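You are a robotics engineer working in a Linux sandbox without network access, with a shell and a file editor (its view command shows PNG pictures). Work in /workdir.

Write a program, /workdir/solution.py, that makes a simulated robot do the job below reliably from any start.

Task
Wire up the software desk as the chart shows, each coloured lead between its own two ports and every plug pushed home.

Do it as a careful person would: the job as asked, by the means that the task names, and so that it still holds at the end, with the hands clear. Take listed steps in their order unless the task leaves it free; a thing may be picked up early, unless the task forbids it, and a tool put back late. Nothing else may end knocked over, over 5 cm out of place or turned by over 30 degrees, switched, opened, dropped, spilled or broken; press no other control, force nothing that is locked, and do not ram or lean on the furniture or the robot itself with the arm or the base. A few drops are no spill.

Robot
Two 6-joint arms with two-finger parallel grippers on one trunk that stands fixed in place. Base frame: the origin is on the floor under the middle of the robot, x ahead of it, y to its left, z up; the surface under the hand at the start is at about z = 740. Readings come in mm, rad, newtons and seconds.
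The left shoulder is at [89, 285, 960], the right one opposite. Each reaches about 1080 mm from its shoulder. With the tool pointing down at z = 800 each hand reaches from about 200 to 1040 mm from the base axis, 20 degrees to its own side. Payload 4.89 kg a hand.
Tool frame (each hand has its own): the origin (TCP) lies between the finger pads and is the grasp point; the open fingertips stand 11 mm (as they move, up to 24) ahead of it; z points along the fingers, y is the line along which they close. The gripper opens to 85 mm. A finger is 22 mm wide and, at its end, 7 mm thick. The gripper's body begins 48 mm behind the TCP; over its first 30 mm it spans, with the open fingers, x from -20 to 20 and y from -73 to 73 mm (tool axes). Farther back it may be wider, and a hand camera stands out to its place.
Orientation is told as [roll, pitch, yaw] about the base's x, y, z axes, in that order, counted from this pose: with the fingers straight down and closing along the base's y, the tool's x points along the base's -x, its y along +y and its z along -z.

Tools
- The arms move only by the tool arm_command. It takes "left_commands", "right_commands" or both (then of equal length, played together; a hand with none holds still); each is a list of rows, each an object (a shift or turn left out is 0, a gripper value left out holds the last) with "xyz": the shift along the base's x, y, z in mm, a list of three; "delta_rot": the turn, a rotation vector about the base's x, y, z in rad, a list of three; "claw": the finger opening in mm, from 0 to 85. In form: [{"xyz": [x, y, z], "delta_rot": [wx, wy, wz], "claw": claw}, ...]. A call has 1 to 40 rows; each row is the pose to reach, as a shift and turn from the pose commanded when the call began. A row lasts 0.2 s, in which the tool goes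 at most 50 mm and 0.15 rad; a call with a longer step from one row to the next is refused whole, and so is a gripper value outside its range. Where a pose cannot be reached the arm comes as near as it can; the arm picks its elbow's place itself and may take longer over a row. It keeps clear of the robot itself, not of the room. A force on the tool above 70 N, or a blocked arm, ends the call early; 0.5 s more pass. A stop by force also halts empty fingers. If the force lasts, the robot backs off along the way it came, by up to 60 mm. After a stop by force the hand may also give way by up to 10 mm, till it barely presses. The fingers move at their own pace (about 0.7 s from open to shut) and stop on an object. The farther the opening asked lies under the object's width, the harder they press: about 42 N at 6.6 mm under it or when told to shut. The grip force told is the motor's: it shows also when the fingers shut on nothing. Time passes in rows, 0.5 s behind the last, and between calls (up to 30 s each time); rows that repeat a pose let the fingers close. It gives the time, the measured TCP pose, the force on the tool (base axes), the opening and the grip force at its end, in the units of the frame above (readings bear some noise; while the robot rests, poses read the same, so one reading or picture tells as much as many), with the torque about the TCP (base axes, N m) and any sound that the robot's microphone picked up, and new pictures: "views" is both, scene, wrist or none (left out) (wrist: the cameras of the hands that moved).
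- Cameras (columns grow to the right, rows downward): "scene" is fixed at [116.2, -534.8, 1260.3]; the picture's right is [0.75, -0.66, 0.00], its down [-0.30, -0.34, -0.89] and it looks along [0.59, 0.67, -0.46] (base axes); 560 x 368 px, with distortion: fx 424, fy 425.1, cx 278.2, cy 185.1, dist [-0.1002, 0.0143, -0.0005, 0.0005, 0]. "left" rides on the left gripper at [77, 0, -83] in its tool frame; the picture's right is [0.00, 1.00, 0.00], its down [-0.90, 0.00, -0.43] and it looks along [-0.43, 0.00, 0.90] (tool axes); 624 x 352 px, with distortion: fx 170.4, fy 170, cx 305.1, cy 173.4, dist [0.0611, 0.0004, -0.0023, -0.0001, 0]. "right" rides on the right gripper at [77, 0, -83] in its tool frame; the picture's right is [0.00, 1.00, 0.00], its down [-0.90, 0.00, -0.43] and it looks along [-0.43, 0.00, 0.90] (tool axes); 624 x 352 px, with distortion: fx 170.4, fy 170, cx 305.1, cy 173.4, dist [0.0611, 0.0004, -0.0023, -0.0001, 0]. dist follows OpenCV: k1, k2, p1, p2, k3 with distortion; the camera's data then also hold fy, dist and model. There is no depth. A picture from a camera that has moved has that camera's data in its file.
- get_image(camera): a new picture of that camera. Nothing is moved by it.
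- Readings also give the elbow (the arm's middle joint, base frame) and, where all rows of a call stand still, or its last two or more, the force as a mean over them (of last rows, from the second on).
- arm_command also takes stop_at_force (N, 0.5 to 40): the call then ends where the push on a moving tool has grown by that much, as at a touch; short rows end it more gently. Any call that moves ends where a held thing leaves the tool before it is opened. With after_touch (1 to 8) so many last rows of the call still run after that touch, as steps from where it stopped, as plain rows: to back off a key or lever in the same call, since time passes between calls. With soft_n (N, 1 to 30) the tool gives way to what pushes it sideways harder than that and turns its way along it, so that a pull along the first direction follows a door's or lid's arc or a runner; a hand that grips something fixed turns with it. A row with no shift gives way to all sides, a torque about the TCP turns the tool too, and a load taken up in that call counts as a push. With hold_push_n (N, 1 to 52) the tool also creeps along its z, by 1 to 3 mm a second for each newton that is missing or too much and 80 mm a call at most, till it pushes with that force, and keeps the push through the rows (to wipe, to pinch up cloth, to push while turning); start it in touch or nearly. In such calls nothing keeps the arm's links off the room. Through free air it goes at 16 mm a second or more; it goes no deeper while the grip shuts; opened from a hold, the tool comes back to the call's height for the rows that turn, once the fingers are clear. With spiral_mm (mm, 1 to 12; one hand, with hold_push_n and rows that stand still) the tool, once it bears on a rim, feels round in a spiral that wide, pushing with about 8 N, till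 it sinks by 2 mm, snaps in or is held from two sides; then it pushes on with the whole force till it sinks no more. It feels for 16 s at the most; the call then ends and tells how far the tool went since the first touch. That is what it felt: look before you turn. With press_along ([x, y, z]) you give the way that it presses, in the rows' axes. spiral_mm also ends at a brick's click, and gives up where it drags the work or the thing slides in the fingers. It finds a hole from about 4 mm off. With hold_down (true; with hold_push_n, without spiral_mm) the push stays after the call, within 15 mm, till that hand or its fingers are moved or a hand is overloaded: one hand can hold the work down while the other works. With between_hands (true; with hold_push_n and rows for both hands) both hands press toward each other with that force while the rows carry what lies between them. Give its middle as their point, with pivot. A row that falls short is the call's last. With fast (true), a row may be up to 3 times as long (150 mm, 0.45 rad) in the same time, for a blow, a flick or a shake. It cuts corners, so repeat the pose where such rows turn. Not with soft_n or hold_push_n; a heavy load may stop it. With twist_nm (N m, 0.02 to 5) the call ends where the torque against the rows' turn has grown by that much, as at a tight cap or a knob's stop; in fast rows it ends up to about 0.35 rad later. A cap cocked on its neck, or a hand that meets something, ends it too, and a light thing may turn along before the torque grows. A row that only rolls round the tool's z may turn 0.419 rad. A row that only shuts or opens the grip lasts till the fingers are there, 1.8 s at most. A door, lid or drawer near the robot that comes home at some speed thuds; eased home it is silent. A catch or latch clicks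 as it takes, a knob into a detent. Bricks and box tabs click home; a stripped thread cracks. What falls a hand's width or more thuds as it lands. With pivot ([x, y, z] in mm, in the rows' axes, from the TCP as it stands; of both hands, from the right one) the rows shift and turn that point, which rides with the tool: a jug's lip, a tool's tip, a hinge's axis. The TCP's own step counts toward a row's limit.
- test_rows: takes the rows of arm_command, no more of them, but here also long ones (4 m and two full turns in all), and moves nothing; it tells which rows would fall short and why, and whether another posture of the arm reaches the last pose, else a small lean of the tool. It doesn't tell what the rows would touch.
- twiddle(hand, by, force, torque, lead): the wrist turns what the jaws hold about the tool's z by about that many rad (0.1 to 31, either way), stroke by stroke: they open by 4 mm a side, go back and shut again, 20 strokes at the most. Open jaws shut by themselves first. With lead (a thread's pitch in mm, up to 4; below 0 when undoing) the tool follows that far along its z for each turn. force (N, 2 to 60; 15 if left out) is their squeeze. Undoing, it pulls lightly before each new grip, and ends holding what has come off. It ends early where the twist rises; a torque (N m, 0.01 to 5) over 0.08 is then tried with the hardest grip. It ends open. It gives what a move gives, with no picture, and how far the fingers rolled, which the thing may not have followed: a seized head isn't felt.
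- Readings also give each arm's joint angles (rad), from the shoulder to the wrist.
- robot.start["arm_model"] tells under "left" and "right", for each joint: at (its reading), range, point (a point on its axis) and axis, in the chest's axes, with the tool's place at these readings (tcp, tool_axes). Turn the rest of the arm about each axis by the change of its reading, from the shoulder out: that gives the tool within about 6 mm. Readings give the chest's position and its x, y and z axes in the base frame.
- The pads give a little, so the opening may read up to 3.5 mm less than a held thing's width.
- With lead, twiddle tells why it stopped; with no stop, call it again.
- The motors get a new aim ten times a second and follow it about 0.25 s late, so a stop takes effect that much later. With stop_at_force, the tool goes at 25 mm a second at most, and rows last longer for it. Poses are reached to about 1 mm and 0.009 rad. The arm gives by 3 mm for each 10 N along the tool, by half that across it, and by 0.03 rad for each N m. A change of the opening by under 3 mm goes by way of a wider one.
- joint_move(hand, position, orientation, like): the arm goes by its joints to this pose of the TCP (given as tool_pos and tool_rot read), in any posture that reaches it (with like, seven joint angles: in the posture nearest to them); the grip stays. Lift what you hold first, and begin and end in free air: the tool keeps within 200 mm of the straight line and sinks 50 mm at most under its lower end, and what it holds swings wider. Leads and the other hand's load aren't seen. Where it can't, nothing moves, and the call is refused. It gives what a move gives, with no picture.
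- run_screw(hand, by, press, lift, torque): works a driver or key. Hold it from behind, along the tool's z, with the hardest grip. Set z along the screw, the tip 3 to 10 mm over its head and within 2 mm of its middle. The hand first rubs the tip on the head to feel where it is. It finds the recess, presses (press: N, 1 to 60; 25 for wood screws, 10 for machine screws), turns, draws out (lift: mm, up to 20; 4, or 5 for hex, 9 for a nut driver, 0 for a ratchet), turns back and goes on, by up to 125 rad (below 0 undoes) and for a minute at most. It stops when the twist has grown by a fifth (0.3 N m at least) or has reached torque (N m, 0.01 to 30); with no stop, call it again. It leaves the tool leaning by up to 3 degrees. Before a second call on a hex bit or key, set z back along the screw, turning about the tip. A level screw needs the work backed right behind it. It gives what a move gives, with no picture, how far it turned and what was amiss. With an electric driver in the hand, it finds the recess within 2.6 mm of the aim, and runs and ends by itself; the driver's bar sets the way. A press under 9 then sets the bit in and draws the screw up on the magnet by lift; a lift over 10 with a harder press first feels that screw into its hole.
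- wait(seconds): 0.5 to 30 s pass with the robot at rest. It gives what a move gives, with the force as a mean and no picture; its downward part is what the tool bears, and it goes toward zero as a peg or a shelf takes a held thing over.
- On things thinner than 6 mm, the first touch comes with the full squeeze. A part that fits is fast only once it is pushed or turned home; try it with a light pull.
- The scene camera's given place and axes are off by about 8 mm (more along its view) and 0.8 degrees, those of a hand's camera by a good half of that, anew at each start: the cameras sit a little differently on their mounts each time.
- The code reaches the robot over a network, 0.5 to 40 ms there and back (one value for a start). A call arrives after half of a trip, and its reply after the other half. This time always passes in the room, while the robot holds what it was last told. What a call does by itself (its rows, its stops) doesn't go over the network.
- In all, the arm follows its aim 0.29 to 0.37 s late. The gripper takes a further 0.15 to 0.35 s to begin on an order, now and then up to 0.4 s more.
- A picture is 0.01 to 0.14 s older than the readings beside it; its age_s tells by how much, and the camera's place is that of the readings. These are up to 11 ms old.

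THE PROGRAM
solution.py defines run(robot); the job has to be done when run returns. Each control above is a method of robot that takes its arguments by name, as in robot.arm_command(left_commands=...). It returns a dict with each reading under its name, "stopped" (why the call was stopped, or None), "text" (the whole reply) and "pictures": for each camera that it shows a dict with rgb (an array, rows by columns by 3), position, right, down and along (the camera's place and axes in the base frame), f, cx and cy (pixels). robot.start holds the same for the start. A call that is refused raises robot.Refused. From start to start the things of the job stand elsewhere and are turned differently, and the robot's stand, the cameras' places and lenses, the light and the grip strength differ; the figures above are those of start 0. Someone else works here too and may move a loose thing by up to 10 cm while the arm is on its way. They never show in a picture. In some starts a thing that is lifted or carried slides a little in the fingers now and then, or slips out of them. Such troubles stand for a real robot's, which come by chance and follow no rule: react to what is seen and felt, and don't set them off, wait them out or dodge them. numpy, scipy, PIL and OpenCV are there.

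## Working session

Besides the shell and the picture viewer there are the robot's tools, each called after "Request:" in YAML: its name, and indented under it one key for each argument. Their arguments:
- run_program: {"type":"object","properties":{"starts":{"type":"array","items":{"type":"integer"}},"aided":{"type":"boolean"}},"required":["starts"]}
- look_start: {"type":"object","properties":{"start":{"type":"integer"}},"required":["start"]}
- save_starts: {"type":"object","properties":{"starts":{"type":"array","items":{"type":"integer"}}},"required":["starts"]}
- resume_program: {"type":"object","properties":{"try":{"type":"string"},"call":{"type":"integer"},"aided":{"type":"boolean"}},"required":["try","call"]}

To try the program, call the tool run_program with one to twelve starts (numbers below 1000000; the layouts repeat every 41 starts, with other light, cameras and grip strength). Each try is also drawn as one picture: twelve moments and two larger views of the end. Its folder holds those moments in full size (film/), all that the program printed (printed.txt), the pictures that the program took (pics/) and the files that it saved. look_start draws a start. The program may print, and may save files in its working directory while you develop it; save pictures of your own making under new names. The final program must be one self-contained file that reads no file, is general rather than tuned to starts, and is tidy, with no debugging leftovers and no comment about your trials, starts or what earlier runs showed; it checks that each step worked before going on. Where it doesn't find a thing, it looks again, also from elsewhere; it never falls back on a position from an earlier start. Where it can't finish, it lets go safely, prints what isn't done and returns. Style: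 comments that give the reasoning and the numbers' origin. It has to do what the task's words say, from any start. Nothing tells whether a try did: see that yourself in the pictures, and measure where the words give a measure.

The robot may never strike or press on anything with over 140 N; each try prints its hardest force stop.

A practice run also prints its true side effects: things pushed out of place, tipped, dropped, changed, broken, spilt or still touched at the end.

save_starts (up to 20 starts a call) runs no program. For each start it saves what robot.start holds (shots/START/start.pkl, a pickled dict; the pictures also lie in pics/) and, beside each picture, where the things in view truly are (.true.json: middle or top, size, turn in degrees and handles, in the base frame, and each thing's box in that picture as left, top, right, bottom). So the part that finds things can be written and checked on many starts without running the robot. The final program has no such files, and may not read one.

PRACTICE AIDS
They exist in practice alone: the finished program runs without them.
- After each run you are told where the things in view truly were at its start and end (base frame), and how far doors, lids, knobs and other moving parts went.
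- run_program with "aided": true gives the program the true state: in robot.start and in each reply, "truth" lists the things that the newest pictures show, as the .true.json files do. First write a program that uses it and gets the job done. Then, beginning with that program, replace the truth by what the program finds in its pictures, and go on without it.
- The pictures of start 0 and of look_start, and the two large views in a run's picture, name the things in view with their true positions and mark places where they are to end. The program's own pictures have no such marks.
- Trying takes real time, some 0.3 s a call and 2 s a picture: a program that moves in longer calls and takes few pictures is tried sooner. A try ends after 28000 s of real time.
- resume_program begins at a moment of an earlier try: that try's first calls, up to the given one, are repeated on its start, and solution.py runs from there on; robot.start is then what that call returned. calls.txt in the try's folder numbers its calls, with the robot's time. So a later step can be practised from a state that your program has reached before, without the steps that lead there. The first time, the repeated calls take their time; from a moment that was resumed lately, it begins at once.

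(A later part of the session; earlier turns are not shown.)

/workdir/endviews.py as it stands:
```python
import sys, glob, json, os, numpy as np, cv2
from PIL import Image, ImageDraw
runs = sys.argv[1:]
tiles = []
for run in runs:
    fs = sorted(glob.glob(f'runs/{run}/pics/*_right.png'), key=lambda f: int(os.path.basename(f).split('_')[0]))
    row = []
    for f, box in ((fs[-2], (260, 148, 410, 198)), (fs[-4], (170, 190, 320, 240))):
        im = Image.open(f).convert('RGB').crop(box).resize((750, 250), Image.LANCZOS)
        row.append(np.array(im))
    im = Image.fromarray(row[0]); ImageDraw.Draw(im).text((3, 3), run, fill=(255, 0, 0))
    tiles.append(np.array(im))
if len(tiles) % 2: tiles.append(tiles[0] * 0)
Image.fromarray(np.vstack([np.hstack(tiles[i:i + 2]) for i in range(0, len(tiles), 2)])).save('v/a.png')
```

Request:
run_program:
  starts: [209,212,215,218,221,224,227,230,233,236,239,242]

```text
start 209: the program ran to its end; ended at 621 s after 212 calls; force stops 0; side effects: none; picture: runs/043_start209/film.png
truly, at the start (base frame, mm): red patch lead middle [544.0, 23.0, 743.0]; red banana plug middle [654.0, 83.0, 745.0], turned -71.0 degrees; red banana plug middle [668.0, 42.0, 745.0], turned -71.0 degrees; black patch lead middle [521.0, 186.0, 743.0]; black banana plug middle [646.0, 186.0, 745.0], turned -100.0 degrees; black banana plug middle [639.0, 143.0, 745.0], turned -100.0 degrees; blue patch lead middle [554.0, -200.0, 743.0]; blue network plug middle [666.0, -145.0, 745.0], turned -70.0 degrees; blue network plug middle [677.0, -188.0, 745.0], turned -77.0 degrees; green patch lead middle [588.0, -76.0, 742.0]; green audio plug middle [700.0, -21.0, 744.0], turned -74.0 degrees; green audio plug middle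 [712.0, -63.0, 744.0], turned -74.0 degrees; yellow patch lead middle [580.0, -318.0, 742.0]; yellow barrel plug middle [704.0, -319.0, 745.0], turned -124.0 degrees; yellow usb plug middle [679.0, -355.0, 744.0], turned -124.0 degrees; white patch lead middle [497.0, -282.0, 742.0]
truly, at the end (base frame, mm): red patch lead middle [652.0, 130.0, 757.0]; red banana plug middle [772.0, 187.0, 772.0], turned -90.0 degrees; red banana plug middle [772.0, 73.0, 772.0], turned -90.0 degrees; black patch lead middle [652.0, 83.0, 758.0]; black banana plug middle [772.0, 141.0, 772.0], turned -90.0 degrees; black banana plug middle [772.0, 29.0, 772.0], turned -90.0 degrees; blue patch lead middle [665.0, -122.0, 759.0]; blue network plug middle [773.0, -15.0, 772.0], turned -90.0 degrees; blue network plug middle [773.0, -230.0, 772.0], turned -90.0 degrees; green patch lead middle [653.0, -92.0, 756.0]; green audio plug middle [773.0, -59.0, 772.0], turned -90.0 degrees; green audio plug middle [774.0, -121.0, 772.0], turned -90.0 degrees; yellow patch lead middle [672.0, -286.0, 759.0]; yellow barrel plug middle [771.0, -165.0, 772.0], turned -90.0 degrees; yellow usb plug middle [771.0, -343.0, 772.0], turned -90.0 degrees; white patch lead middle [655.0, -329.0, 757.0]
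All twelve plugs are home.

start 212: the program ran to its end; ended at 974 s after 338 calls; force stops 0; side effects: none; picture: runs/043_start212/film.png
truly, at the start (base frame, mm): red patch lead middle [667.0, 133.0, 744.0]; red banana plug middle [784.0, 103.0, 745.0], turned -114.0 degrees; red banana plug middle [775.0, 61.0, 745.0], turned -116.0 degrees; black patch lead middle [646.0, 200.0, 743.0]; black banana plug middle [774.0, 217.0, 745.0], turned -91.0 degrees; black banana plug middle [765.0, 183.0, 745.0], turned -89.0 degrees; blue patch lead middle [634.0, -156.0, 743.0]; blue network plug middle [760.0, -152.0, 745.0], turned -101.0 degrees; blue network plug middle [749.0, -194.0, 745.0], turned -97.0 degrees; green patch lead middle [725.0, -61.0, 742.0]; green audio plug middle [835.0, -5.0, 744.0], turned -73.0 degrees; green audio plug middle [848.0, -47.0, 744.0], turned -73.0 degrees; yellow patch lead middle [735.0, -275.0, 742.0]; yellow barrel plug middle [855.0, -252.0, 745.0], turned -90.0 degrees; yellow usb plug middle [855.0, -296.0, 744.0], turned -90.0 degrees; white patch lead middle [579.0, -101.0, 743.0]
truly, at the end (base frame, mm): red patch lead middle [754.0, 117.0, 755.0]; red banana plug middle [872.0, 187.0, 772.0], turned -90.0 degrees; red banana plug middle [872.0, 73.0, 772.0], turned -90.0 degrees; black patch lead middle [753.0, 96.0, 758.0]; black banana plug middle [872.0, 141.0, 772.0], turned -90.0 degrees; black banana plug middle [872.0, 29.0, 772.0], turned -90.0 degrees; blue patch lead middle [765.0, -120.0, 759.0]; blue network plug middle [873.0, -15.0, 772.0], turned -90.0 degrees; blue network plug middle [873.0, -230.0, 772.0], turned -90.0 degrees; green patch lead middle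 [757.0, -116.0, 756.0]; green audio plug middle [873.0, -59.0, 772.0], turned -89.0 degrees; green audio plug middle [873.0, -121.0, 772.0], turned -89.0 degrees; yellow patch lead middle [760.0, -255.0, 755.0]; yellow barrel plug middle [871.0, -165.0, 772.0], turned -90.0 degrees; yellow usb plug middle [870.0, -343.0, 772.0], turned -90.0 degrees; white patch lead middle [755.0, -337.0, 756.0]
The black plug for tester -: the fingers closed on 0.2 mm.
The black plug for tester -: the fingers closed on 0.0 mm.
The black plug for tester -: the fingers closed on 0.0 mm.
All twelve plugs are home.

start 215: the program ran to its end; ended at 836 s after 299 calls; force stops 0; side effects: none; picture: runs/043_start215/film.png
truly, at the start (base frame, mm): red patch lead middle [630.0, 190.0, 743.0]; red banana plug middle [754.0, 171.0, 745.0], turned -109.0 degrees; red banana plug middle [740.0, 129.0, 745.0], turned -109.0 degrees; black patch lead middle [656.0, 272.0, 743.0]; black banana plug middle [780.0, 288.0, 745.0], turned -93.0 degrees; black banana plug middle [778.0, 244.0, 745.0], turned -93.0 degrees; blue patch lead middle [627.0, -44.0, 743.0]; blue network plug middle [748.0, -19.0, 745.0], turned -89.0 degrees; blue network plug middle [749.0, -64.0, 745.0], turned -89.0 degrees; green patch lead middle [585.0, 49.0, 742.0]; green audio plug middle [703.0, 87.0, 744.0], turned -82.0 degrees; green audio plug middle [709.0, 43.0, 744.0], turned -82.0 degrees; yellow patch lead middle [668.0, -236.0, 742.0]; yellow barrel plug middle [789.0, -220.0, 745.0], turned -94.0 degrees; yellow usb plug middle [786.0, -264.0, 744.0], turned -93.0 degrees; white patch lead middle [623.0, -239.0, 744.0]
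truly, at the end (base frame, mm): red patch lead middle [703.0, 223.0, 758.0]; red banana plug middle [822.0, 287.0, 772.0], turned -90.0 degrees; red banana plug middle [822.0, 173.0, 772.0], turned -90.0 degrees; black patch lead middle [705.0, 203.0, 756.0]; black banana plug middle [822.0, 241.0, 772.0], turned -90.0 degrees; black banana plug middle [822.0, 129.0, 772.0], turned -90.0 degrees; blue patch lead middle [715.0, -23.0, 755.0]; blue network plug middle [823.0, 85.0, 772.0], turned -90.0 degrees; blue network plug middle [823.0, -130.0, 772.0], turned -90.0 degrees; green patch lead middle [704.0, 0.0, 757.0]; green audio plug middle [823.0, 41.0, 772.0], turned -90.0 degrees; green audio plug middle [823.0, -21.0, 772.0], turned -90.0 degrees; yellow patch lead middle [719.0, -181.0, 758.0]; yellow barrel plug middle [821.0, -65.0, 772.0], turned -89.0 degrees; yellow usb plug middle [820.0, -243.0, 772.0], turned -90.0 degrees; white patch lead middle [706.0, -227.0, 757.0]
All twelve plugs are home.

start 218: the program ran to its end; ended at 624 s after 217 calls; force stops 0; side effects: none; picture: runs/043_start218/film.png
truly, at the start (base frame, mm): red patch lead middle [569.0, 141.0, 743.0]; red banana plug middle [692.0, 166.0, 745.0], turned -89.0 degrees; red banana plug middle [693.0, 122.0, 745.0], turned -89.0 degrees; black patch lead middle [575.0, 273.0, 743.0]; black banana plug middle [699.0, 294.0, 745.0], turned -91.0 degrees; black banana plug middle [699.0, 250.0, 745.0], turned -91.0 degrees; blue patch lead middle [588.0, 4.0, 743.0]; blue network plug middle [711.0, -13.0, 745.0], turned -109.0 degrees; blue network plug middle [697.0, -54.0, 745.0], turned -109.0 degrees; green patch lead middle [615.0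, 71.0, 742.0]; green audio plug middle [737.0, 91.0, 744.0], turned -90.0 degrees; green audio plug middle [737.0, 47.0, 744.0], turned -90.0 degrees; yellow patch lead middle [615.0, -262.0, 742.0]; yellow barrel plug middle [730.0, -223.0, 745.0], turned -82.0 degrees; yellow usb plug middle [736.0, -267.0, 744.0], turned -82.0 degrees; white patch lead middle [538.0, -88.0, 742.0]
truly, at the end (base frame, mm): red patch lead middle [656.0, 211.0, 755.0]; red banana plug middle [772.0, 287.0, 772.0], turned -90.0 degrees; red banana plug middle [772.0, 173.0, 772.0], turned -90.0 degrees; black patch lead middle [652.0, 191.0, 757.0]; black banana plug middle [772.0, 241.0, 772.0], turned -90.0 degrees; black banana plug middle [772.0, 129.0, 772.0], turned -90.0 degrees; blue patch lead middle [665.0, -22.0, 757.0]; blue network plug middle [773.0, 85.0, 772.0], turned -90.0 degrees; blue network plug middle [773.0, -130.0, 772.0], turned -90.0 degrees; green patch lead middle [654.0, 4.0, 755.0]; green audio plug middle [773.0, 41.0, 772.0], turned -90.0 degrees; green audio plug middle [773.0, -21.0, 772.0], turned -89.0 degrees; yellow patch lead middle [669.0, -182.0, 758.0]; yellow barrel plug middle [771.0, -65.0, 772.0], turned -89.0 degrees; yellow usb plug middle [770.0, -243.0, 772.0], turned -90.0 degrees; white patch lead middle [656.0, -227.0, 756.0]
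All twelve plugs are home.

start 221: the program ran to its end; ended at 1102 s after 363 calls; force stops 0; side effects: none; picture: runs/043_start221/film.png
truly, at the start (base frame, mm): red patch lead middle [730.0, 21.0, 743.0]; red banana plug middle [836.0, 87.0, 745.0], turned -68.0 degrees; red banana plug middle [852.0, 46.0, 745.0], turned -68.0 degrees; black patch lead middle [679.0, 225.0, 743.0]; black banana plug middle [804.0, 207.0, 745.0], turned -108.0 degrees; black banana plug middle [790.0, 165.0, 745.0], turned -108.0 degrees; blue patch lead middle [712.0, -81.0, 745.0]; blue network plug middle [829.0, -134.0, 745.0], turned -122.0 degrees; blue network plug middle [790.0, -174.0, 745.0], turned -127.0 degrees; green patch lead middle [734.0, -48.0, 744.0]; green audio plug middle [850.0, 1.0, 744.0], turned -80.0 degrees; green audio plug middle [856.0, -44.0, 745.0], turned -72.0 degrees; yellow patch lead middle [719.0, -422.0, 742.0]; yellow barrel plug middle [834.0, -393.0, 745.0], turned -79.0 degrees; yellow usb plug middle [842.0, -436.0, 744.0], turned -79.0 degrees; white patch lead middle [696.0, -246.0, 742.0]
truly, at the end (base frame, mm): red patch lead middle [755.0, 112.0, 756.0]; red banana plug middle [872.0, 187.0, 772.0], turned -90.0 degrees; red banana plug middle [872.0, 73.0, 772.0], turned -90.0 degrees; black patch lead middle [753.0, 92.0, 758.0]; black banana plug middle [872.0, 141.0, 772.0], turned -90.0 degrees; black banana plug middle [872.0, 29.0, 772.0], turned -90.0 degrees; blue patch lead middle [768.0, -126.0, 756.0]; blue network plug middle [873.0, -15.0, 772.0], turned -90.0 degrees; blue network plug middle [873.0, -230.0, 772.0], turned -91.0 degrees; green patch lead middle [758.0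, -113.0, 754.0]; green audio plug middle [873.0, -59.0, 772.0], turned -90.0 degrees; green audio plug middle [874.0, -121.0, 772.0], turned -90.0 degrees; yellow patch lead middle [759.0, -256.0, 757.0]; yellow barrel plug middle [871.0, -165.0, 772.0], turned -90.0 degrees; yellow usb plug middle [870.0, -343.0, 772.0], turned -92.0 degrees; white patch lead middle [765.0, -303.0, 756.0]
All twelve plugs are home.

start 224: the program ran to its end; ended at 673 s after 232 calls; force stops 0; side effects: none; picture: runs/043_start224/film.png
truly, at the start (base frame, mm): red patch lead middle [623.0, 155.0, 743.0]; red banana plug middle [739.0, 106.0, 745.0], turned -123.0 degrees; red banana plug middle [715.0, 69.0, 745.0], turned -123.0 degrees; black patch lead middle [588.0, 246.0, 743.0]; black banana plug middle [714.0, 238.0, 745.0], turned -104.0 degrees; black banana plug middle [703.0, 195.0, 745.0], turned -104.0 degrees; blue patch lead middle [543.0, -96.0, 743.0]; blue network plug middle [667.0, -98.0, 745.0], turned -101.0 degrees; blue network plug middle [658.0, -141.0, 745.0], turned -101.0 degrees; green patch lead middle [600.0, 6.0, 742.0]; green audio plug middle [723.0, -5.0, 744.0], turned -106.0 degrees; green audio plug middle [711.0, -48.0, 744.0], turned -106.0 degrees; yellow patch lead middle [507.0, -347.0, 742.0]; yellow barrel plug middle [622.0, -308.0, 745.0], turned -82.0 degrees; yellow usb plug middle [628.0, -352.0, 744.0], turned -82.0 degrees; white patch lead middle [633.0, -259.0, 742.0]
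truly, at the end (base frame, mm): red patch lead middle [655.0, 165.0, 760.0]; red banana plug middle [772.0, 237.0, 772.0], turned -90.0 degrees; red banana plug middle [772.0, 123.0, 772.0], turned -90.0 degrees; black patch lead middle [653.0, 145.0, 759.0]; black banana plug middle [772.0, 191.0, 772.0], turned -90.0 degrees; black banana plug middle [772.0, 79.0, 772.0], turned -90.0 degrees; blue patch lead middle [665.0, -72.0, 759.0]; blue network plug middle [773.0, 35.0, 772.0], turned -90.0 degrees; blue network plug middle [773.0, -180.0, 772.0], turned -90.0 degrees; green patch lead middle [653.0, -42.0, 756.0]; green audio plug middle [774.0, -9.0, 772.0], turned -90.0 degrees; green audio plug middle [773.0, -71.0, 772.0], turned -90.0 degrees; yellow patch lead middle [661.0, -211.0, 758.0]; yellow barrel plug middle [771.0, -115.0, 772.0], turned -90.0 degrees; yellow usb plug middle [770.0, -293.0, 772.0], turned -90.0 degrees; white patch lead middle [668.0, -243.0, 758.0]
All twelve plugs are home.

start 227: the program ran to its end; ended at 613 s after 207 calls; force stops 0; side effects: none; picture: runs/043_start227/film.png
truly, at the start (base frame, mm): red patch lead middle [605.0, 181.0, 743.0]; red banana plug middle [715.0, 245.0, 745.0], turned -68.0 degrees; red banana plug middle [726.0, 202.0, 745.0], turned -72.0 degrees; black patch lead middle [575.0, 383.0, 743.0]; black banana plug middle [700.0, 381.0, 745.0], turned -101.0 degrees; black banana plug middle [692.0, 337.0, 745.0], turned -101.0 degrees; blue patch lead middle [570.0, -3.0, 743.0]; blue network plug middle [682.0, 50.0, 745.0], turned -76.0 degrees; blue network plug middle [689.0, 15.0, 745.0], turned -71.0 degrees; green patch lead middle [556.0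, 115.0, 743.0]; green audio plug middle [677.0, 132.0, 744.0], turned -89.0 degrees; green audio plug middle [678.0, 93.0, 744.0], turned -94.0 degrees; yellow patch lead middle [507.0, -172.0, 742.0]; yellow barrel plug middle [625.0, -143.0, 745.0], turned -87.0 degrees; yellow usb plug middle [628.0, -187.0, 744.0], turned -87.0 degrees; white patch lead middle [550.0, -47.0, 744.0]
truly, at the end (base frame, mm): red patch lead middle [657.0, 306.0, 756.0]; red banana plug middle [772.0, 387.0, 772.0], turned -89.0 degrees; red banana plug middle [772.0, 273.0, 772.0], turned -90.0 degrees; black patch lead middle [652.0, 290.0, 757.0]; black banana plug middle [773.0, 341.0, 772.0], turned -90.0 degrees; black banana plug middle [772.0, 229.0, 772.0], turned -90.0 degrees; blue patch lead middle [665.0, 77.0, 758.0]; blue network plug middle [773.0, 185.0, 772.0], turned -90.0 degrees; blue network plug middle [773.0, -30.0, 772.0], turned -90.0 degrees; green patch lead middle [654.0, 108.0, 753.0]; green audio plug middle [774.0, 141.0, 772.0], turned -90.0 degrees; green audio plug middle [773.0, 79.0, 772.0], turned -90.0 degrees; yellow patch lead middle [660.0, -53.0, 758.0]; yellow barrel plug middle [771.0, 35.0, 772.0], turned -90.0 degrees; yellow usb plug middle [770.0, -143.0, 773.0], turned -90.0 degrees; white patch lead middle [655.0, -136.0, 756.0]
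All twelve plugs are home.

start 230: the program ran to its end; ended at 902 s after 292 calls; force stops 0; side effects: none; picture: runs/043_start230/film.png
truly, at the start (base frame, mm): red patch lead middle [622.0, 64.0, 743.0]; red banana plug middle [712.0, 147.0, 745.0], turned -59.0 degrees; red banana plug middle [741.0, 112.0, 745.0], turned -59.0 degrees; black patch lead middle [516.0, 183.0, 743.0]; black banana plug middle [637.0, 217.0, 745.0], turned -84.0 degrees; black banana plug middle [641.0, 173.0, 745.0], turned -84.0 degrees; blue patch lead middle [572.0, -77.0, 743.0]; blue network plug middle [694.0, -52.0, 745.0], turned -88.0 degrees; blue network plug middle [693.0, -96.0, 745.0], turned -89.0 degrees; green patch lead middle [571.0, 40.0, 744.0]; green audio plug middle [697.0, 47.0, 745.0], turned -97.0 degrees; green audio plug middle [687.0, 4.0, 745.0], turned -97.0 degrees; yellow patch lead middle [471.0, -325.0, 742.0]; yellow barrel plug middle [591.0, -301.0, 745.0], turned -89.0 degrees; yellow usb plug middle [591.0, -345.0, 744.0], turned -89.0 degrees; white patch lead middle [513.0, -103.0, 744.0]
truly, at the end (base frame, mm): red patch lead middle [656.0, 160.0, 756.0]; red banana plug middle [772.0, 237.0, 772.0], turned -90.0 degrees; red banana plug middle [772.0, 123.0, 772.0], turned -90.0 degrees; black patch lead middle [655.0, 141.0, 753.0]; black banana plug middle [772.0, 191.0, 772.0], turned -90.0 degrees; black banana plug middle [772.0, 79.0, 772.0], turned -90.0 degrees; blue patch lead middle [665.0, -70.0, 757.0]; blue network plug middle [772.0, 35.0, 772.0], turned -90.0 degrees; blue network plug middle [773.0, -180.0, 772.0], turned -90.0 degrees; green patch lead middle [693.0, 25.0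, 762.0]; green audio plug middle [773.0, -9.0, 772.0], turned -90.0 degrees; green audio plug middle [773.0, -71.0, 772.0], turned -91.0 degrees; yellow patch lead middle [660.0, -204.0, 755.0]; yellow barrel plug middle [771.0, -115.0, 772.0], turned -89.0 degrees; yellow usb plug middle [771.0, -293.0, 772.0], turned -90.0 degrees; white patch lead middle [655.0, -285.0, 757.0]
The green plug for tester AUDIO: it did not snap home.
The white plug for flasher POWER: it slipped from the fingers.
All twelve plugs are home.

start 233: the program ran to its end; ended at 626 s after 198 calls; force stops 0; side effects: none; picture: runs/043_start233/film.png
truly, at the start (base frame, mm): red patch lead middle [567.0, 126.0, 743.0]; red banana plug middle [688.0, 161.0, 745.0], turned -84.0 degrees; red banana plug middle [693.0, 117.0, 745.0], turned -84.0 degrees; black patch lead middle [610.0, 289.0, 743.0]; black banana plug middle [734.0, 272.0, 745.0], turned -108.0 degrees; black banana plug middle [721.0, 230.0, 745.0], turned -108.0 degrees; blue patch lead middle [620.0, -25.0, 743.0]; blue network plug middle [742.0, -17.0, 745.0], turned -128.0 degrees; blue network plug middle [715.0, -52.0, 745.0], turned -128.0 degrees; green patch lead middle [555.0, 10.0, 742.0]; green audio plug middle [672.0, 52.0, 744.0], turned -80.0 degrees; green audio plug middle [679.0, 8.0, 744.0], turned -80.0 degrees; yellow patch lead middle [463.0, -277.0, 741.0]; yellow barrel plug middle [579.0, -239.0, 745.0], turned -82.0 degrees; yellow usb plug middle [585.0, -282.0, 744.0], turned -82.0 degrees; white patch lead middle [600.0, -131.0, 742.0]
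truly, at the end (base frame, mm): red patch lead middle [653.0, 223.0, 758.0]; red banana plug middle [772.0, 287.0, 772.0], turned -90.0 degrees; red banana plug middle [772.0, 173.0, 772.0], turned -90.0 degrees; black patch lead middle [655.0, 203.0, 756.0]; black banana plug middle [772.0, 241.0, 772.0], turned -90.0 degrees; black banana plug middle [772.0, 129.0, 772.0], turned -90.0 degrees; blue patch lead middle [670.0, -35.0, 757.0]; blue network plug middle [773.0, 85.0, 772.0], turned -90.0 degrees; blue network plug middle [773.0, -130.0, 772.0], turned -90.0 degrees; green patch lead middle [654.0, -2.0, 756.0]; green audio plug middle [773.0, 41.0, 772.0], turned -90.0 degrees; green audio plug middle [774.0, -21.0, 772.0], turned -90.0 degrees; yellow patch lead middle [660.0, -151.0, 757.0]; yellow barrel plug middle [771.0, -65.0, 772.0], turned -90.0 degrees; yellow usb plug middle [771.0, -243.0, 772.0], turned -90.0 degrees; white patch lead middle [655.0, -232.0, 756.0]
All twelve plugs are home.

start 236: the program ran to its end; ended at 610 s after 194 calls; force stops 0; side effects: none; picture: runs/043_start236/film.png
truly, at the start (base frame, mm): red patch lead middle [650.0, 128.0, 743.0]; red banana plug middle [771.0, 97.0, 745.0], turned -111.0 degrees; red banana plug middle [754.0, 57.0, 745.0], turned -115.0 degrees; black patch lead middle [619.0, 154.0, 745.0]; black banana plug middle [725.0, 223.0, 745.0], turned -67.0 degrees; black banana plug middle [740.0, 182.0, 745.0], turned -64.0 degrees; blue patch lead middle [657.0, -71.0, 743.0]; blue network plug middle [780.0, -56.0, 745.0], turned -93.0 degrees; blue network plug middle [777.0, -100.0, 745.0], turned -93.0 degrees; green patch lead middle [739.0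, 75.0, 743.0]; green audio plug middle [860.0, 50.0, 744.0], turned -110.0 degrees; green audio plug middle [844.0, 9.0, 744.0], turned -111.0 degrees; yellow patch lead middle [731.0, -357.0, 742.0]; yellow barrel plug middle [838.0, -302.0, 745.0], turned -69.0 degrees; yellow usb plug middle [853.0, -343.0, 744.0], turned -69.0 degrees; white patch lead middle [728.0, -237.0, 742.0]
truly, at the end (base frame, mm): red patch lead middle [752.0, 182.0, 757.0]; red banana plug middle [872.0, 237.0, 772.0], turned -90.0 degrees; red banana plug middle [872.0, 123.0, 772.0], turned -90.0 degrees; black patch lead middle [752.0, 135.0, 756.0]; black banana plug middle [872.0, 191.0, 772.0], turned -90.0 degrees; black banana plug middle [872.0, 79.0, 772.0], turned -90.0 degrees; blue patch lead middle [765.0, -73.0, 758.0]; blue network plug middle [873.0, 35.0, 772.0], turned -90.0 degrees; blue network plug middle [873.0, -180.0, 772.0], turned -90.0 degrees; green patch lead middle [753.0, -39.0, 756.0]; green audio plug middle [873.0, -9.0, 772.0], turned -90.0 degrees; green audio plug middle [873.0, -71.0, 772.0], turned -90.0 degrees; yellow patch lead middle [763.0, -222.0, 758.0]; yellow barrel plug middle [871.0, -115.0, 772.0], turned -90.0 degrees; yellow usb plug middle [870.0, -293.0, 772.0], turned -90.0 degrees; white patch lead middle [757.0, -270.0, 757.0]
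All twelve plugs are home.

start 239: the program ran to its end; ended at 639 s after 218 calls; force stops 0; side effects: none; picture: runs/043_start239/film.png
truly, at the start (base frame, mm): red patch lead middle [602.0, 146.0, 743.0]; red banana plug middle [723.0, 177.0, 745.0], turned -86.0 degrees; red banana plug middle [727.0, 133.0, 745.0], turned -86.0 degrees; black patch lead middle [678.0, 213.0, 743.0]; black banana plug middle [802.0, 229.0, 745.0], turned -92.0 degrees; black banana plug middle [800.0, 185.0, 745.0], turned -92.0 degrees; blue patch lead middle [649.0, -99.0, 744.0]; blue network plug middle [764.0, -50.0, 745.0], turned -77.0 degrees; blue network plug middle [770.0, -92.0, 746.0], turned -76.0 degrees; green patch lead middle [636.0, 28.0, 742.0]; green audio plug middle [758.0, 50.0, 744.0], turned -90.0 degrees; green audio plug middle [758.0, 6.0, 744.0], turned -90.0 degrees; yellow patch lead middle [634.0, -235.0, 742.0]; yellow barrel plug middle [746.0, -282.0, 745.0], turned -124.0 degrees; yellow usb plug middle [722.0, -319.0, 744.0], turned -124.0 degrees; white patch lead middle [636.0, -118.0, 744.0]
truly, at the end (base frame, mm): red patch lead middle [703.0, 223.0, 758.0]; red banana plug middle [822.0, 287.0, 772.0], turned -90.0 degrees; red banana plug middle [822.0, 173.0, 772.0], turned -90.0 degrees; black patch lead middle [705.0, 203.0, 756.0]; black banana plug middle [822.0, 241.0, 772.0], turned -90.0 degrees; black banana plug middle [822.0, 129.0, 772.0], turned -90.0 degrees; blue patch lead middle [715.0, -22.0, 759.0]; blue network plug middle [823.0, 85.0, 772.0], turned -90.0 degrees; blue network plug middle [823.0, -130.0, 772.0], turned -90.0 degrees; green patch lead middle [703.0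, 9.0, 756.0]; green audio plug middle [823.0, 41.0, 772.0], turned -90.0 degrees; green audio plug middle [823.0, -21.0, 772.0], turned -90.0 degrees; yellow patch lead middle [711.0, -162.0, 758.0]; yellow barrel plug middle [821.0, -65.0, 772.0], turned -90.0 degrees; yellow usb plug middle [821.0, -243.0, 772.0], turned -90.0 degrees; white patch lead middle [717.0, -195.0, 758.0]
All twelve plugs are home.

start 242: the program ran to its end; ended at 878 s after 281 calls; force stops 0; side effects: none; picture: runs/043_start242/film.png
truly, at the start (base frame, mm): red patch lead middle [667.0, 210.0, 744.0]; red banana plug middle [758.0, 296.0, 745.0], turned -60.0 degrees; red banana plug middle [784.0, 258.0, 745.0], turned -57.0 degrees; black patch lead middle [683.0, 373.0, 743.0]; black banana plug middle [801.0, 416.0, 745.0], turned -80.0 degrees; black banana plug middle [809.0, 373.0, 745.0], turned -80.0 degrees; blue patch lead middle [705.0, -9.0, 743.0]; blue network plug middle [805.0, 63.0, 745.0], turned -65.0 degrees; blue network plug middle [824.0, 23.0, 745.0], turned -65.0 degrees; green patch lead middle [659.0, 199.0, 744.0]; green audio plug middle [779.0, 166.0, 745.0], turned -115.0 degrees; green audio plug middle [760.0, 126.0, 744.0], turned -115.0 degrees; yellow patch lead middle [598.0, -89.0, 742.0]; yellow barrel plug middle [718.0, -68.0, 745.0], turned -91.0 degrees; yellow usb plug middle [718.0, -112.0, 744.0], turned -91.0 degrees; white patch lead middle [727.0, -126.0, 744.0]
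truly, at the end (base frame, mm): red patch lead middle [781.0, 275.0, 757.0]; red banana plug middle [873.0, 387.0, 772.0], turned -90.0 degrees; red banana plug middle [872.0, 273.0, 772.0], turned -90.0 degrees; black patch lead middle [752.0, 283.0, 757.0]; black banana plug middle [872.0, 341.0, 772.0], turned -90.0 degrees; black banana plug middle [872.0, 229.0, 772.0], turned -90.0 degrees; blue patch lead middle [765.0, 76.0, 756.0]; blue network plug middle [873.0, 185.0, 772.0], turned -89.0 degrees; blue network plug middle [873.0, -30.0, 772.0], turned -90.0 degrees; green patch lead middle [781.0, 158.0, 757.0]; green audio plug middle [874.0, 141.0, 772.0], turned -90.0 degrees; green audio plug middle [873.0, 79.0, 772.0], turned -91.0 degrees; yellow patch lead middle [760.0, -53.0, 757.0]; yellow barrel plug middle [871.0, 35.0, 772.0], turned -90.0 degrees; yellow usb plug middle [870.0, -143.0, 772.0], turned -90.0 degrees; white patch lead middle [755.0, -131.0, 758.0]
The green plug for tester AUDIO: the fingers closed on 11.1 mm.
All twelve plugs are home.
```

```bash
cd /workdir; R=$(ls runs | grep ^043_); python endviews.py $R; OMP_NUM_THREADS=1 python endfit.py $R; md5sum solution.py old/solution_043.py; grep -n -i -E 'open\(|pickle|truth|DEV ONLY|imwrite|\btrials?\b|\bstart [0-9]|earlier run|todo' solution.py; grep -n 'print(' solution.py
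```

```text
043_start209 9: fit 0.79 [-0.8  1.5  0.8] yaw 1.2 dip 2.3 | 11: fit 0.79 [ 1.   1.1 -0.2] yaw -0.1 dip 1.2
043_start212 9: fit 0.76 [-0.1  2.  -0. ] yaw 2.0 dip -1.9 | 11: fit 0.46 [5.1 0.7 0.7] yaw -1.3 dip 1.4
043_start215 9: fit 0.75 [-0.   0.6  0.6] yaw 1.3 dip 0.3 | 11: fit 0.69 [2.8 0.1 0.7] yaw -1.3 dip 1.8
043_start218 9: fit 0.76 [-0.6  1.1  0.4] yaw 1.9 dip 1.2 | 11: fit 0.81 [ 0.4  0.5 -0.2] yaw -1.4 dip 0.2
043_start221 9: fit 0.79 [-0.8  1.  -0.6] yaw 0.7 dip -3.8 | 11: fit 0.54 [2.9 0.7 1.4] yaw 1.3 dip -2.4
043_start224 9: fit 0.81 [-0.6  1.2  0.6] yaw 0.4 dip 1.3 | 11: fit 0.81 [0.8 0.5 0.1] yaw -1.5 dip 0.8
043_start227 9: fit 0.75 [-0.3  0.7  1. ] yaw 0.8 dip 0.3 | 11: fit 0.79 [0.4 0.2 1.2] yaw -2.4 dip 2.7
043_start230 9: fit 0.79 [-0.7  1.3  1. ] yaw 1.7 dip 2.7 | 11: fit 0.80 [0.6 0.7 0.7] yaw -1.4 dip 1.8
043_start233 9: fit 0.76 [-0.1  1.6  0.1] yaw 3.0 dip -0.2 | 11: fit 0.80 [0.8 0.4 0.3] yaw -0.7 dip 1.1
043_start236 9: fit 0.78 [-0.2  1.1  0.5] yaw 1.5 dip 0.8 | 11: fit 0.74 [2.1 0.2 0.8] yaw -2.1 dip 2.0
043_start239 9: fit 0.81 [-0.7  1.2  0.7] yaw 0.6 dip 2.0 | 11: fit 0.79 [1.3 0.7 0.9] yaw -1.5 dip 1.8
043_start242 9: fit 0.79 [-0.5  1.2  0.6] yaw 1.7 dip 1.7 | 11: fit 0.81 [0.8 0.5 0.4] yaw -0.4 dip 1.5
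2a4be7890fcd2057e67b047b30d1cb82  solution.py
2a4be7890fcd2057e67b047b30d1cb82  old/solution_043.py
282:            trial, errors = Panel(*x[:4]), dict(zip(SIDES, x[4:].reshape(-1, 6)))
283:            pixels = [(view.mount(errors[view.side]).project(trial.point(u, 0, PORT_HEIGHT)) - seen).ravel()
459:                trial = plug.moved(change[:3], *change[3:])
460:                priors = 0.7 * (trial.lowest() - start.lowest()), (trial.dip - start.dip) / self.dip_spread
461:                return np.append(samples[:, 7] * (self.drawn(samples, trial) - samples[:, 6]), priors)
1662:            print("The devices were not found.")
1678:                    print(f"The {COLOUR_AT[port]} plug for {PORTS[port][0]}: {trouble}.")
1691:        print("Not done: " + ", ".join(missing) + "." if missing else "All twelve plugs are home.")
1699:        print(f"The robot refused a move: {refusal}")
```

View /workdir/v/a.png

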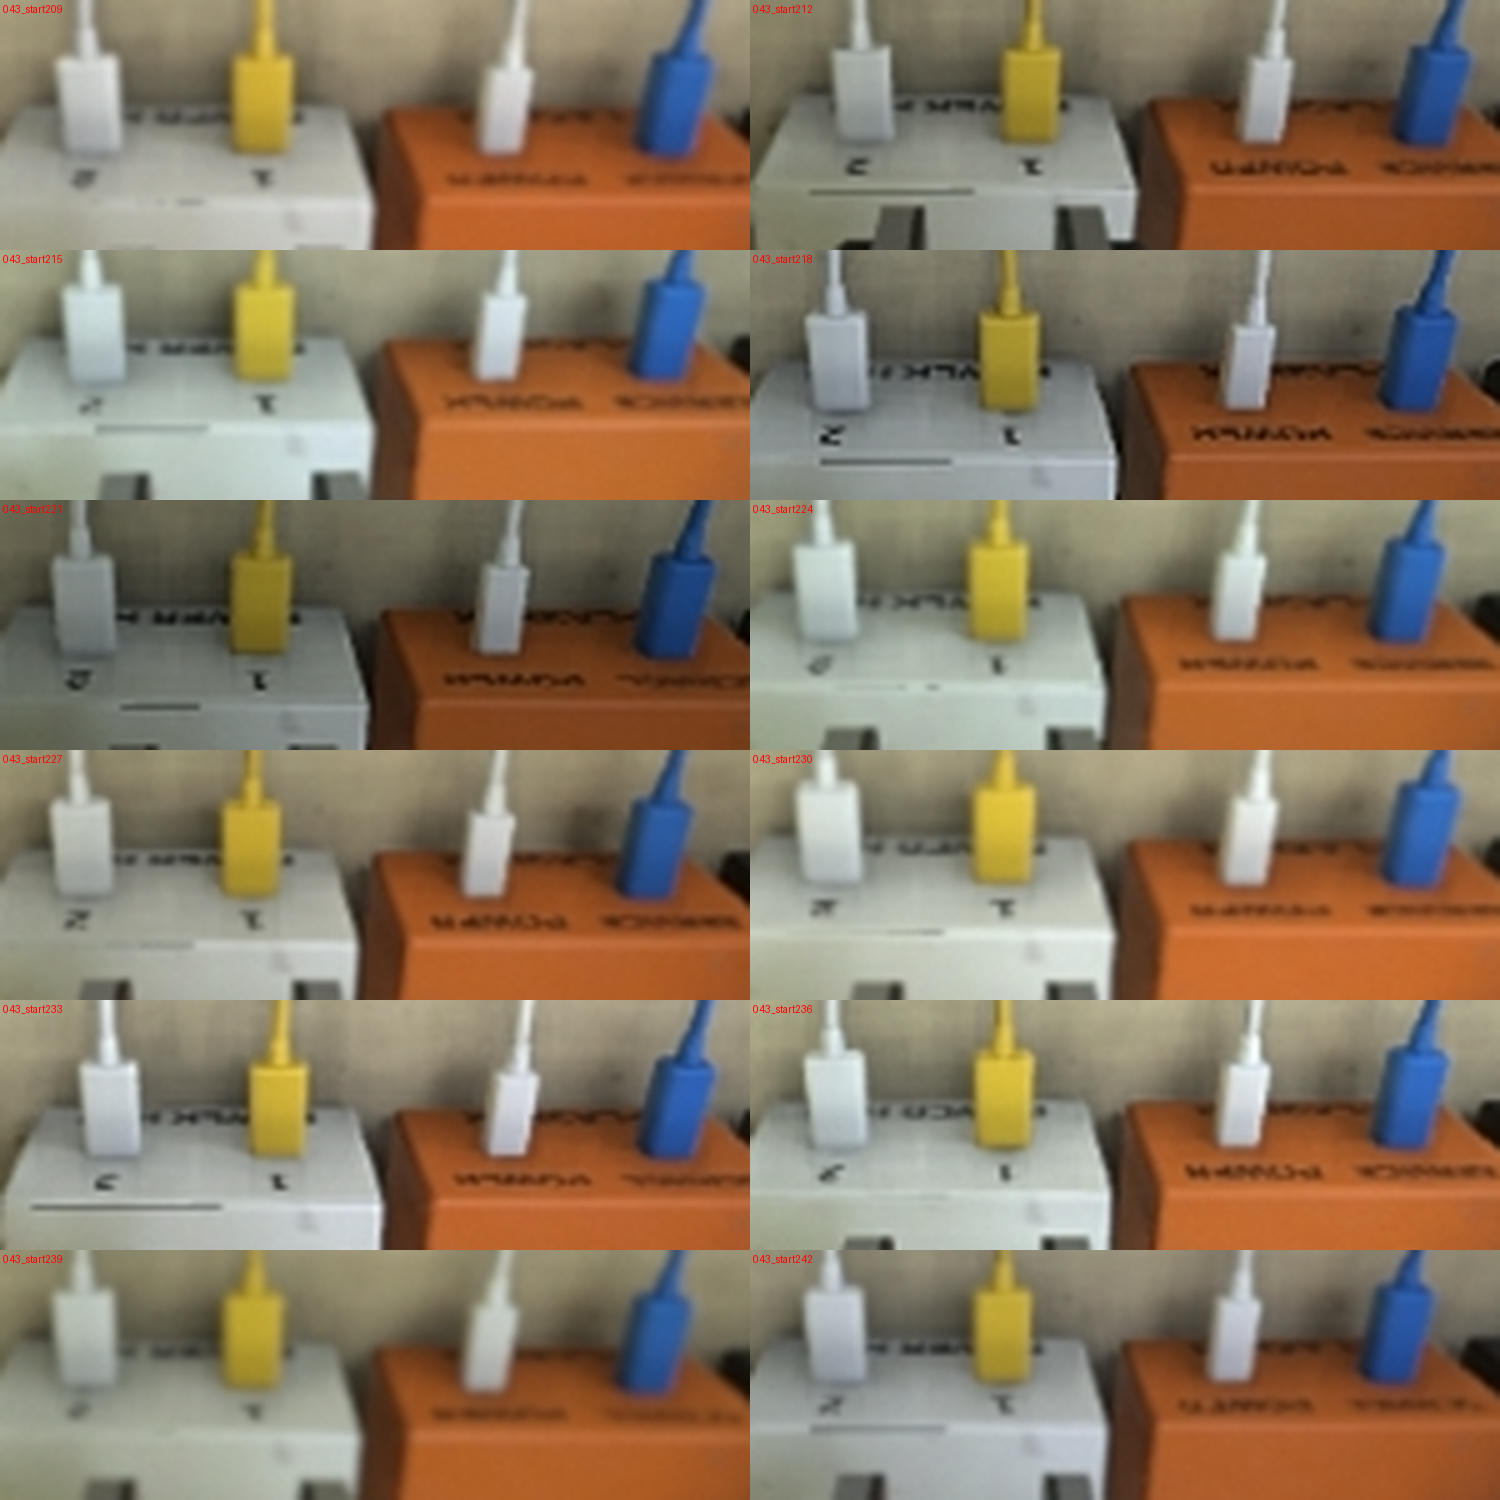

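```bash
cd /workdir && md5sum solution.py old/solution_043.py && python3 -m py_compile solution.py && wc -l solution.py && grep -nE "open\(|pickle|truth|imwrite|imread|np\.load|np\.save" solution.py; sed -n 1,60p solution.py
```

```text
2a4be7890fcd2057e67b047b30d1cb82  solution.py
2a4be7890fcd2057e67b047b30d1cb82  old/solution_043.py
1701 solution.py
"""Wire up the software desk: six coloured leads, each between the two ports that the chart gives it.

The hand cameras first find the row of devices and, from its twelve ports, the errors of their own
mounts. Then the work goes in rounds: look at the desk from six places, choose a plug that is free to
grasp and won't bury another, carry it to its port and push it in until it snaps. A plug that can't be
grasped is freed first: a cable is swept off it, a neighbour is parted from it, or it is towed out by its
own cable; only as a last resort is a plug above it pulled out again. Every round starts from new
pictures, so a lead that was moved, dropped or pulled out is simply found again.

Lengths are in mm, angles in rad, forces in N. Places on the desk are told as (u, out, height):
to the right of the first port, in front of the devices' faces, and above the desk top.
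"""
import re
from functools import lru_cache, partial
from itertools import permutations, product

import cv2
import numpy as np
from scipy import ndimage
from scipy.optimize import least_squares
from scipy.sparse.csgraph import connected_components
from scipy.spatial.distance import cdist
from scipy.spatial.transform import Rotation

# ---------------------------------------------------------------------------------------------------
# The equipment. Sizes and colours are measured in hand-camera pictures; where it stands is found anew.
# ---------------------------------------------------------------------------------------------------
DESK_Z = 740.0  # as the robot's description gives it; a first guess that the calibration refines
DESK_U = (-52.0, 622.0)  # the bare wood; beyond it lie the mats of the neighbouring desks
GROOVE_U = (-68.0, -55.0)  # the dark gap to the desk on the left
DESK_OUT = 320.0  # the desk's near edge
PORT_HEIGHT = 32.0
IVORY, BLUE, SLATE, ORANGE = (205, 203, 190), (45, 90, 160), (52, 54, 56), (215, 100, 35)
RED, BLACK, WOOD = (200, 50, 45), (35, 35, 35), (200, 185, 145)

# Left edge, right edge, height and colour of supply, tester, speaker, flasher and hub. Their faces are flush.
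DEVICES = [(-30, 76, 95, IVORY), (92, 268, 65, BLUE), (284, 376, 105, SLATE),
           (392, 488, 61, ORANGE), (504, 604, 61, IVORY)]

# Name, u, colour of the face, hole (diameter, or width and height) and colour of the disc round it.
PORTS = [("supply +", 0, IVORY, (5,), RED),
         ("supply -", 46, IVORY, (5,), BLACK),
         ("tester +", 114, BLUE, (5,), RED),
         ("tester -", 158, BLUE, (5,), BLACK),
         ("tester SERVICE", 202, BLUE, (13, 9.5), None),
         ("tester AUDIO", 246, BLUE, (4.4,), None),
         ("speaker LINE", 308, SLATE, (4.4,), None),
         ("speaker 5V", 352, SLATE, (6.5,), None),
         ("flasher SERVICE", 417, ORANGE, (13, 9.5), None),
         ("flasher POWER", 463, ORANGE, (9.3, 3.5), None),
         ("hub 1", 530, IVORY, (13, 5.5), None),
         ("hub 2", 578, IVORY, (13, 5.5), None)]
PORT_U = np.array([port[1] for port in PORTS], float)

# The chart behind the devices: for each lead its two ports, left one first, and the plug that each takes.
CHART = {"red": {0: "banana", 2: "banana"},
         "black": {1: "banana", 3: "banana"},
         "blue": {4: "network", 8: "network"},
         "green": {5: "audio", 6: "audio"},
         "yellow": {7: "barrel", 10: "usb-a"},
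```

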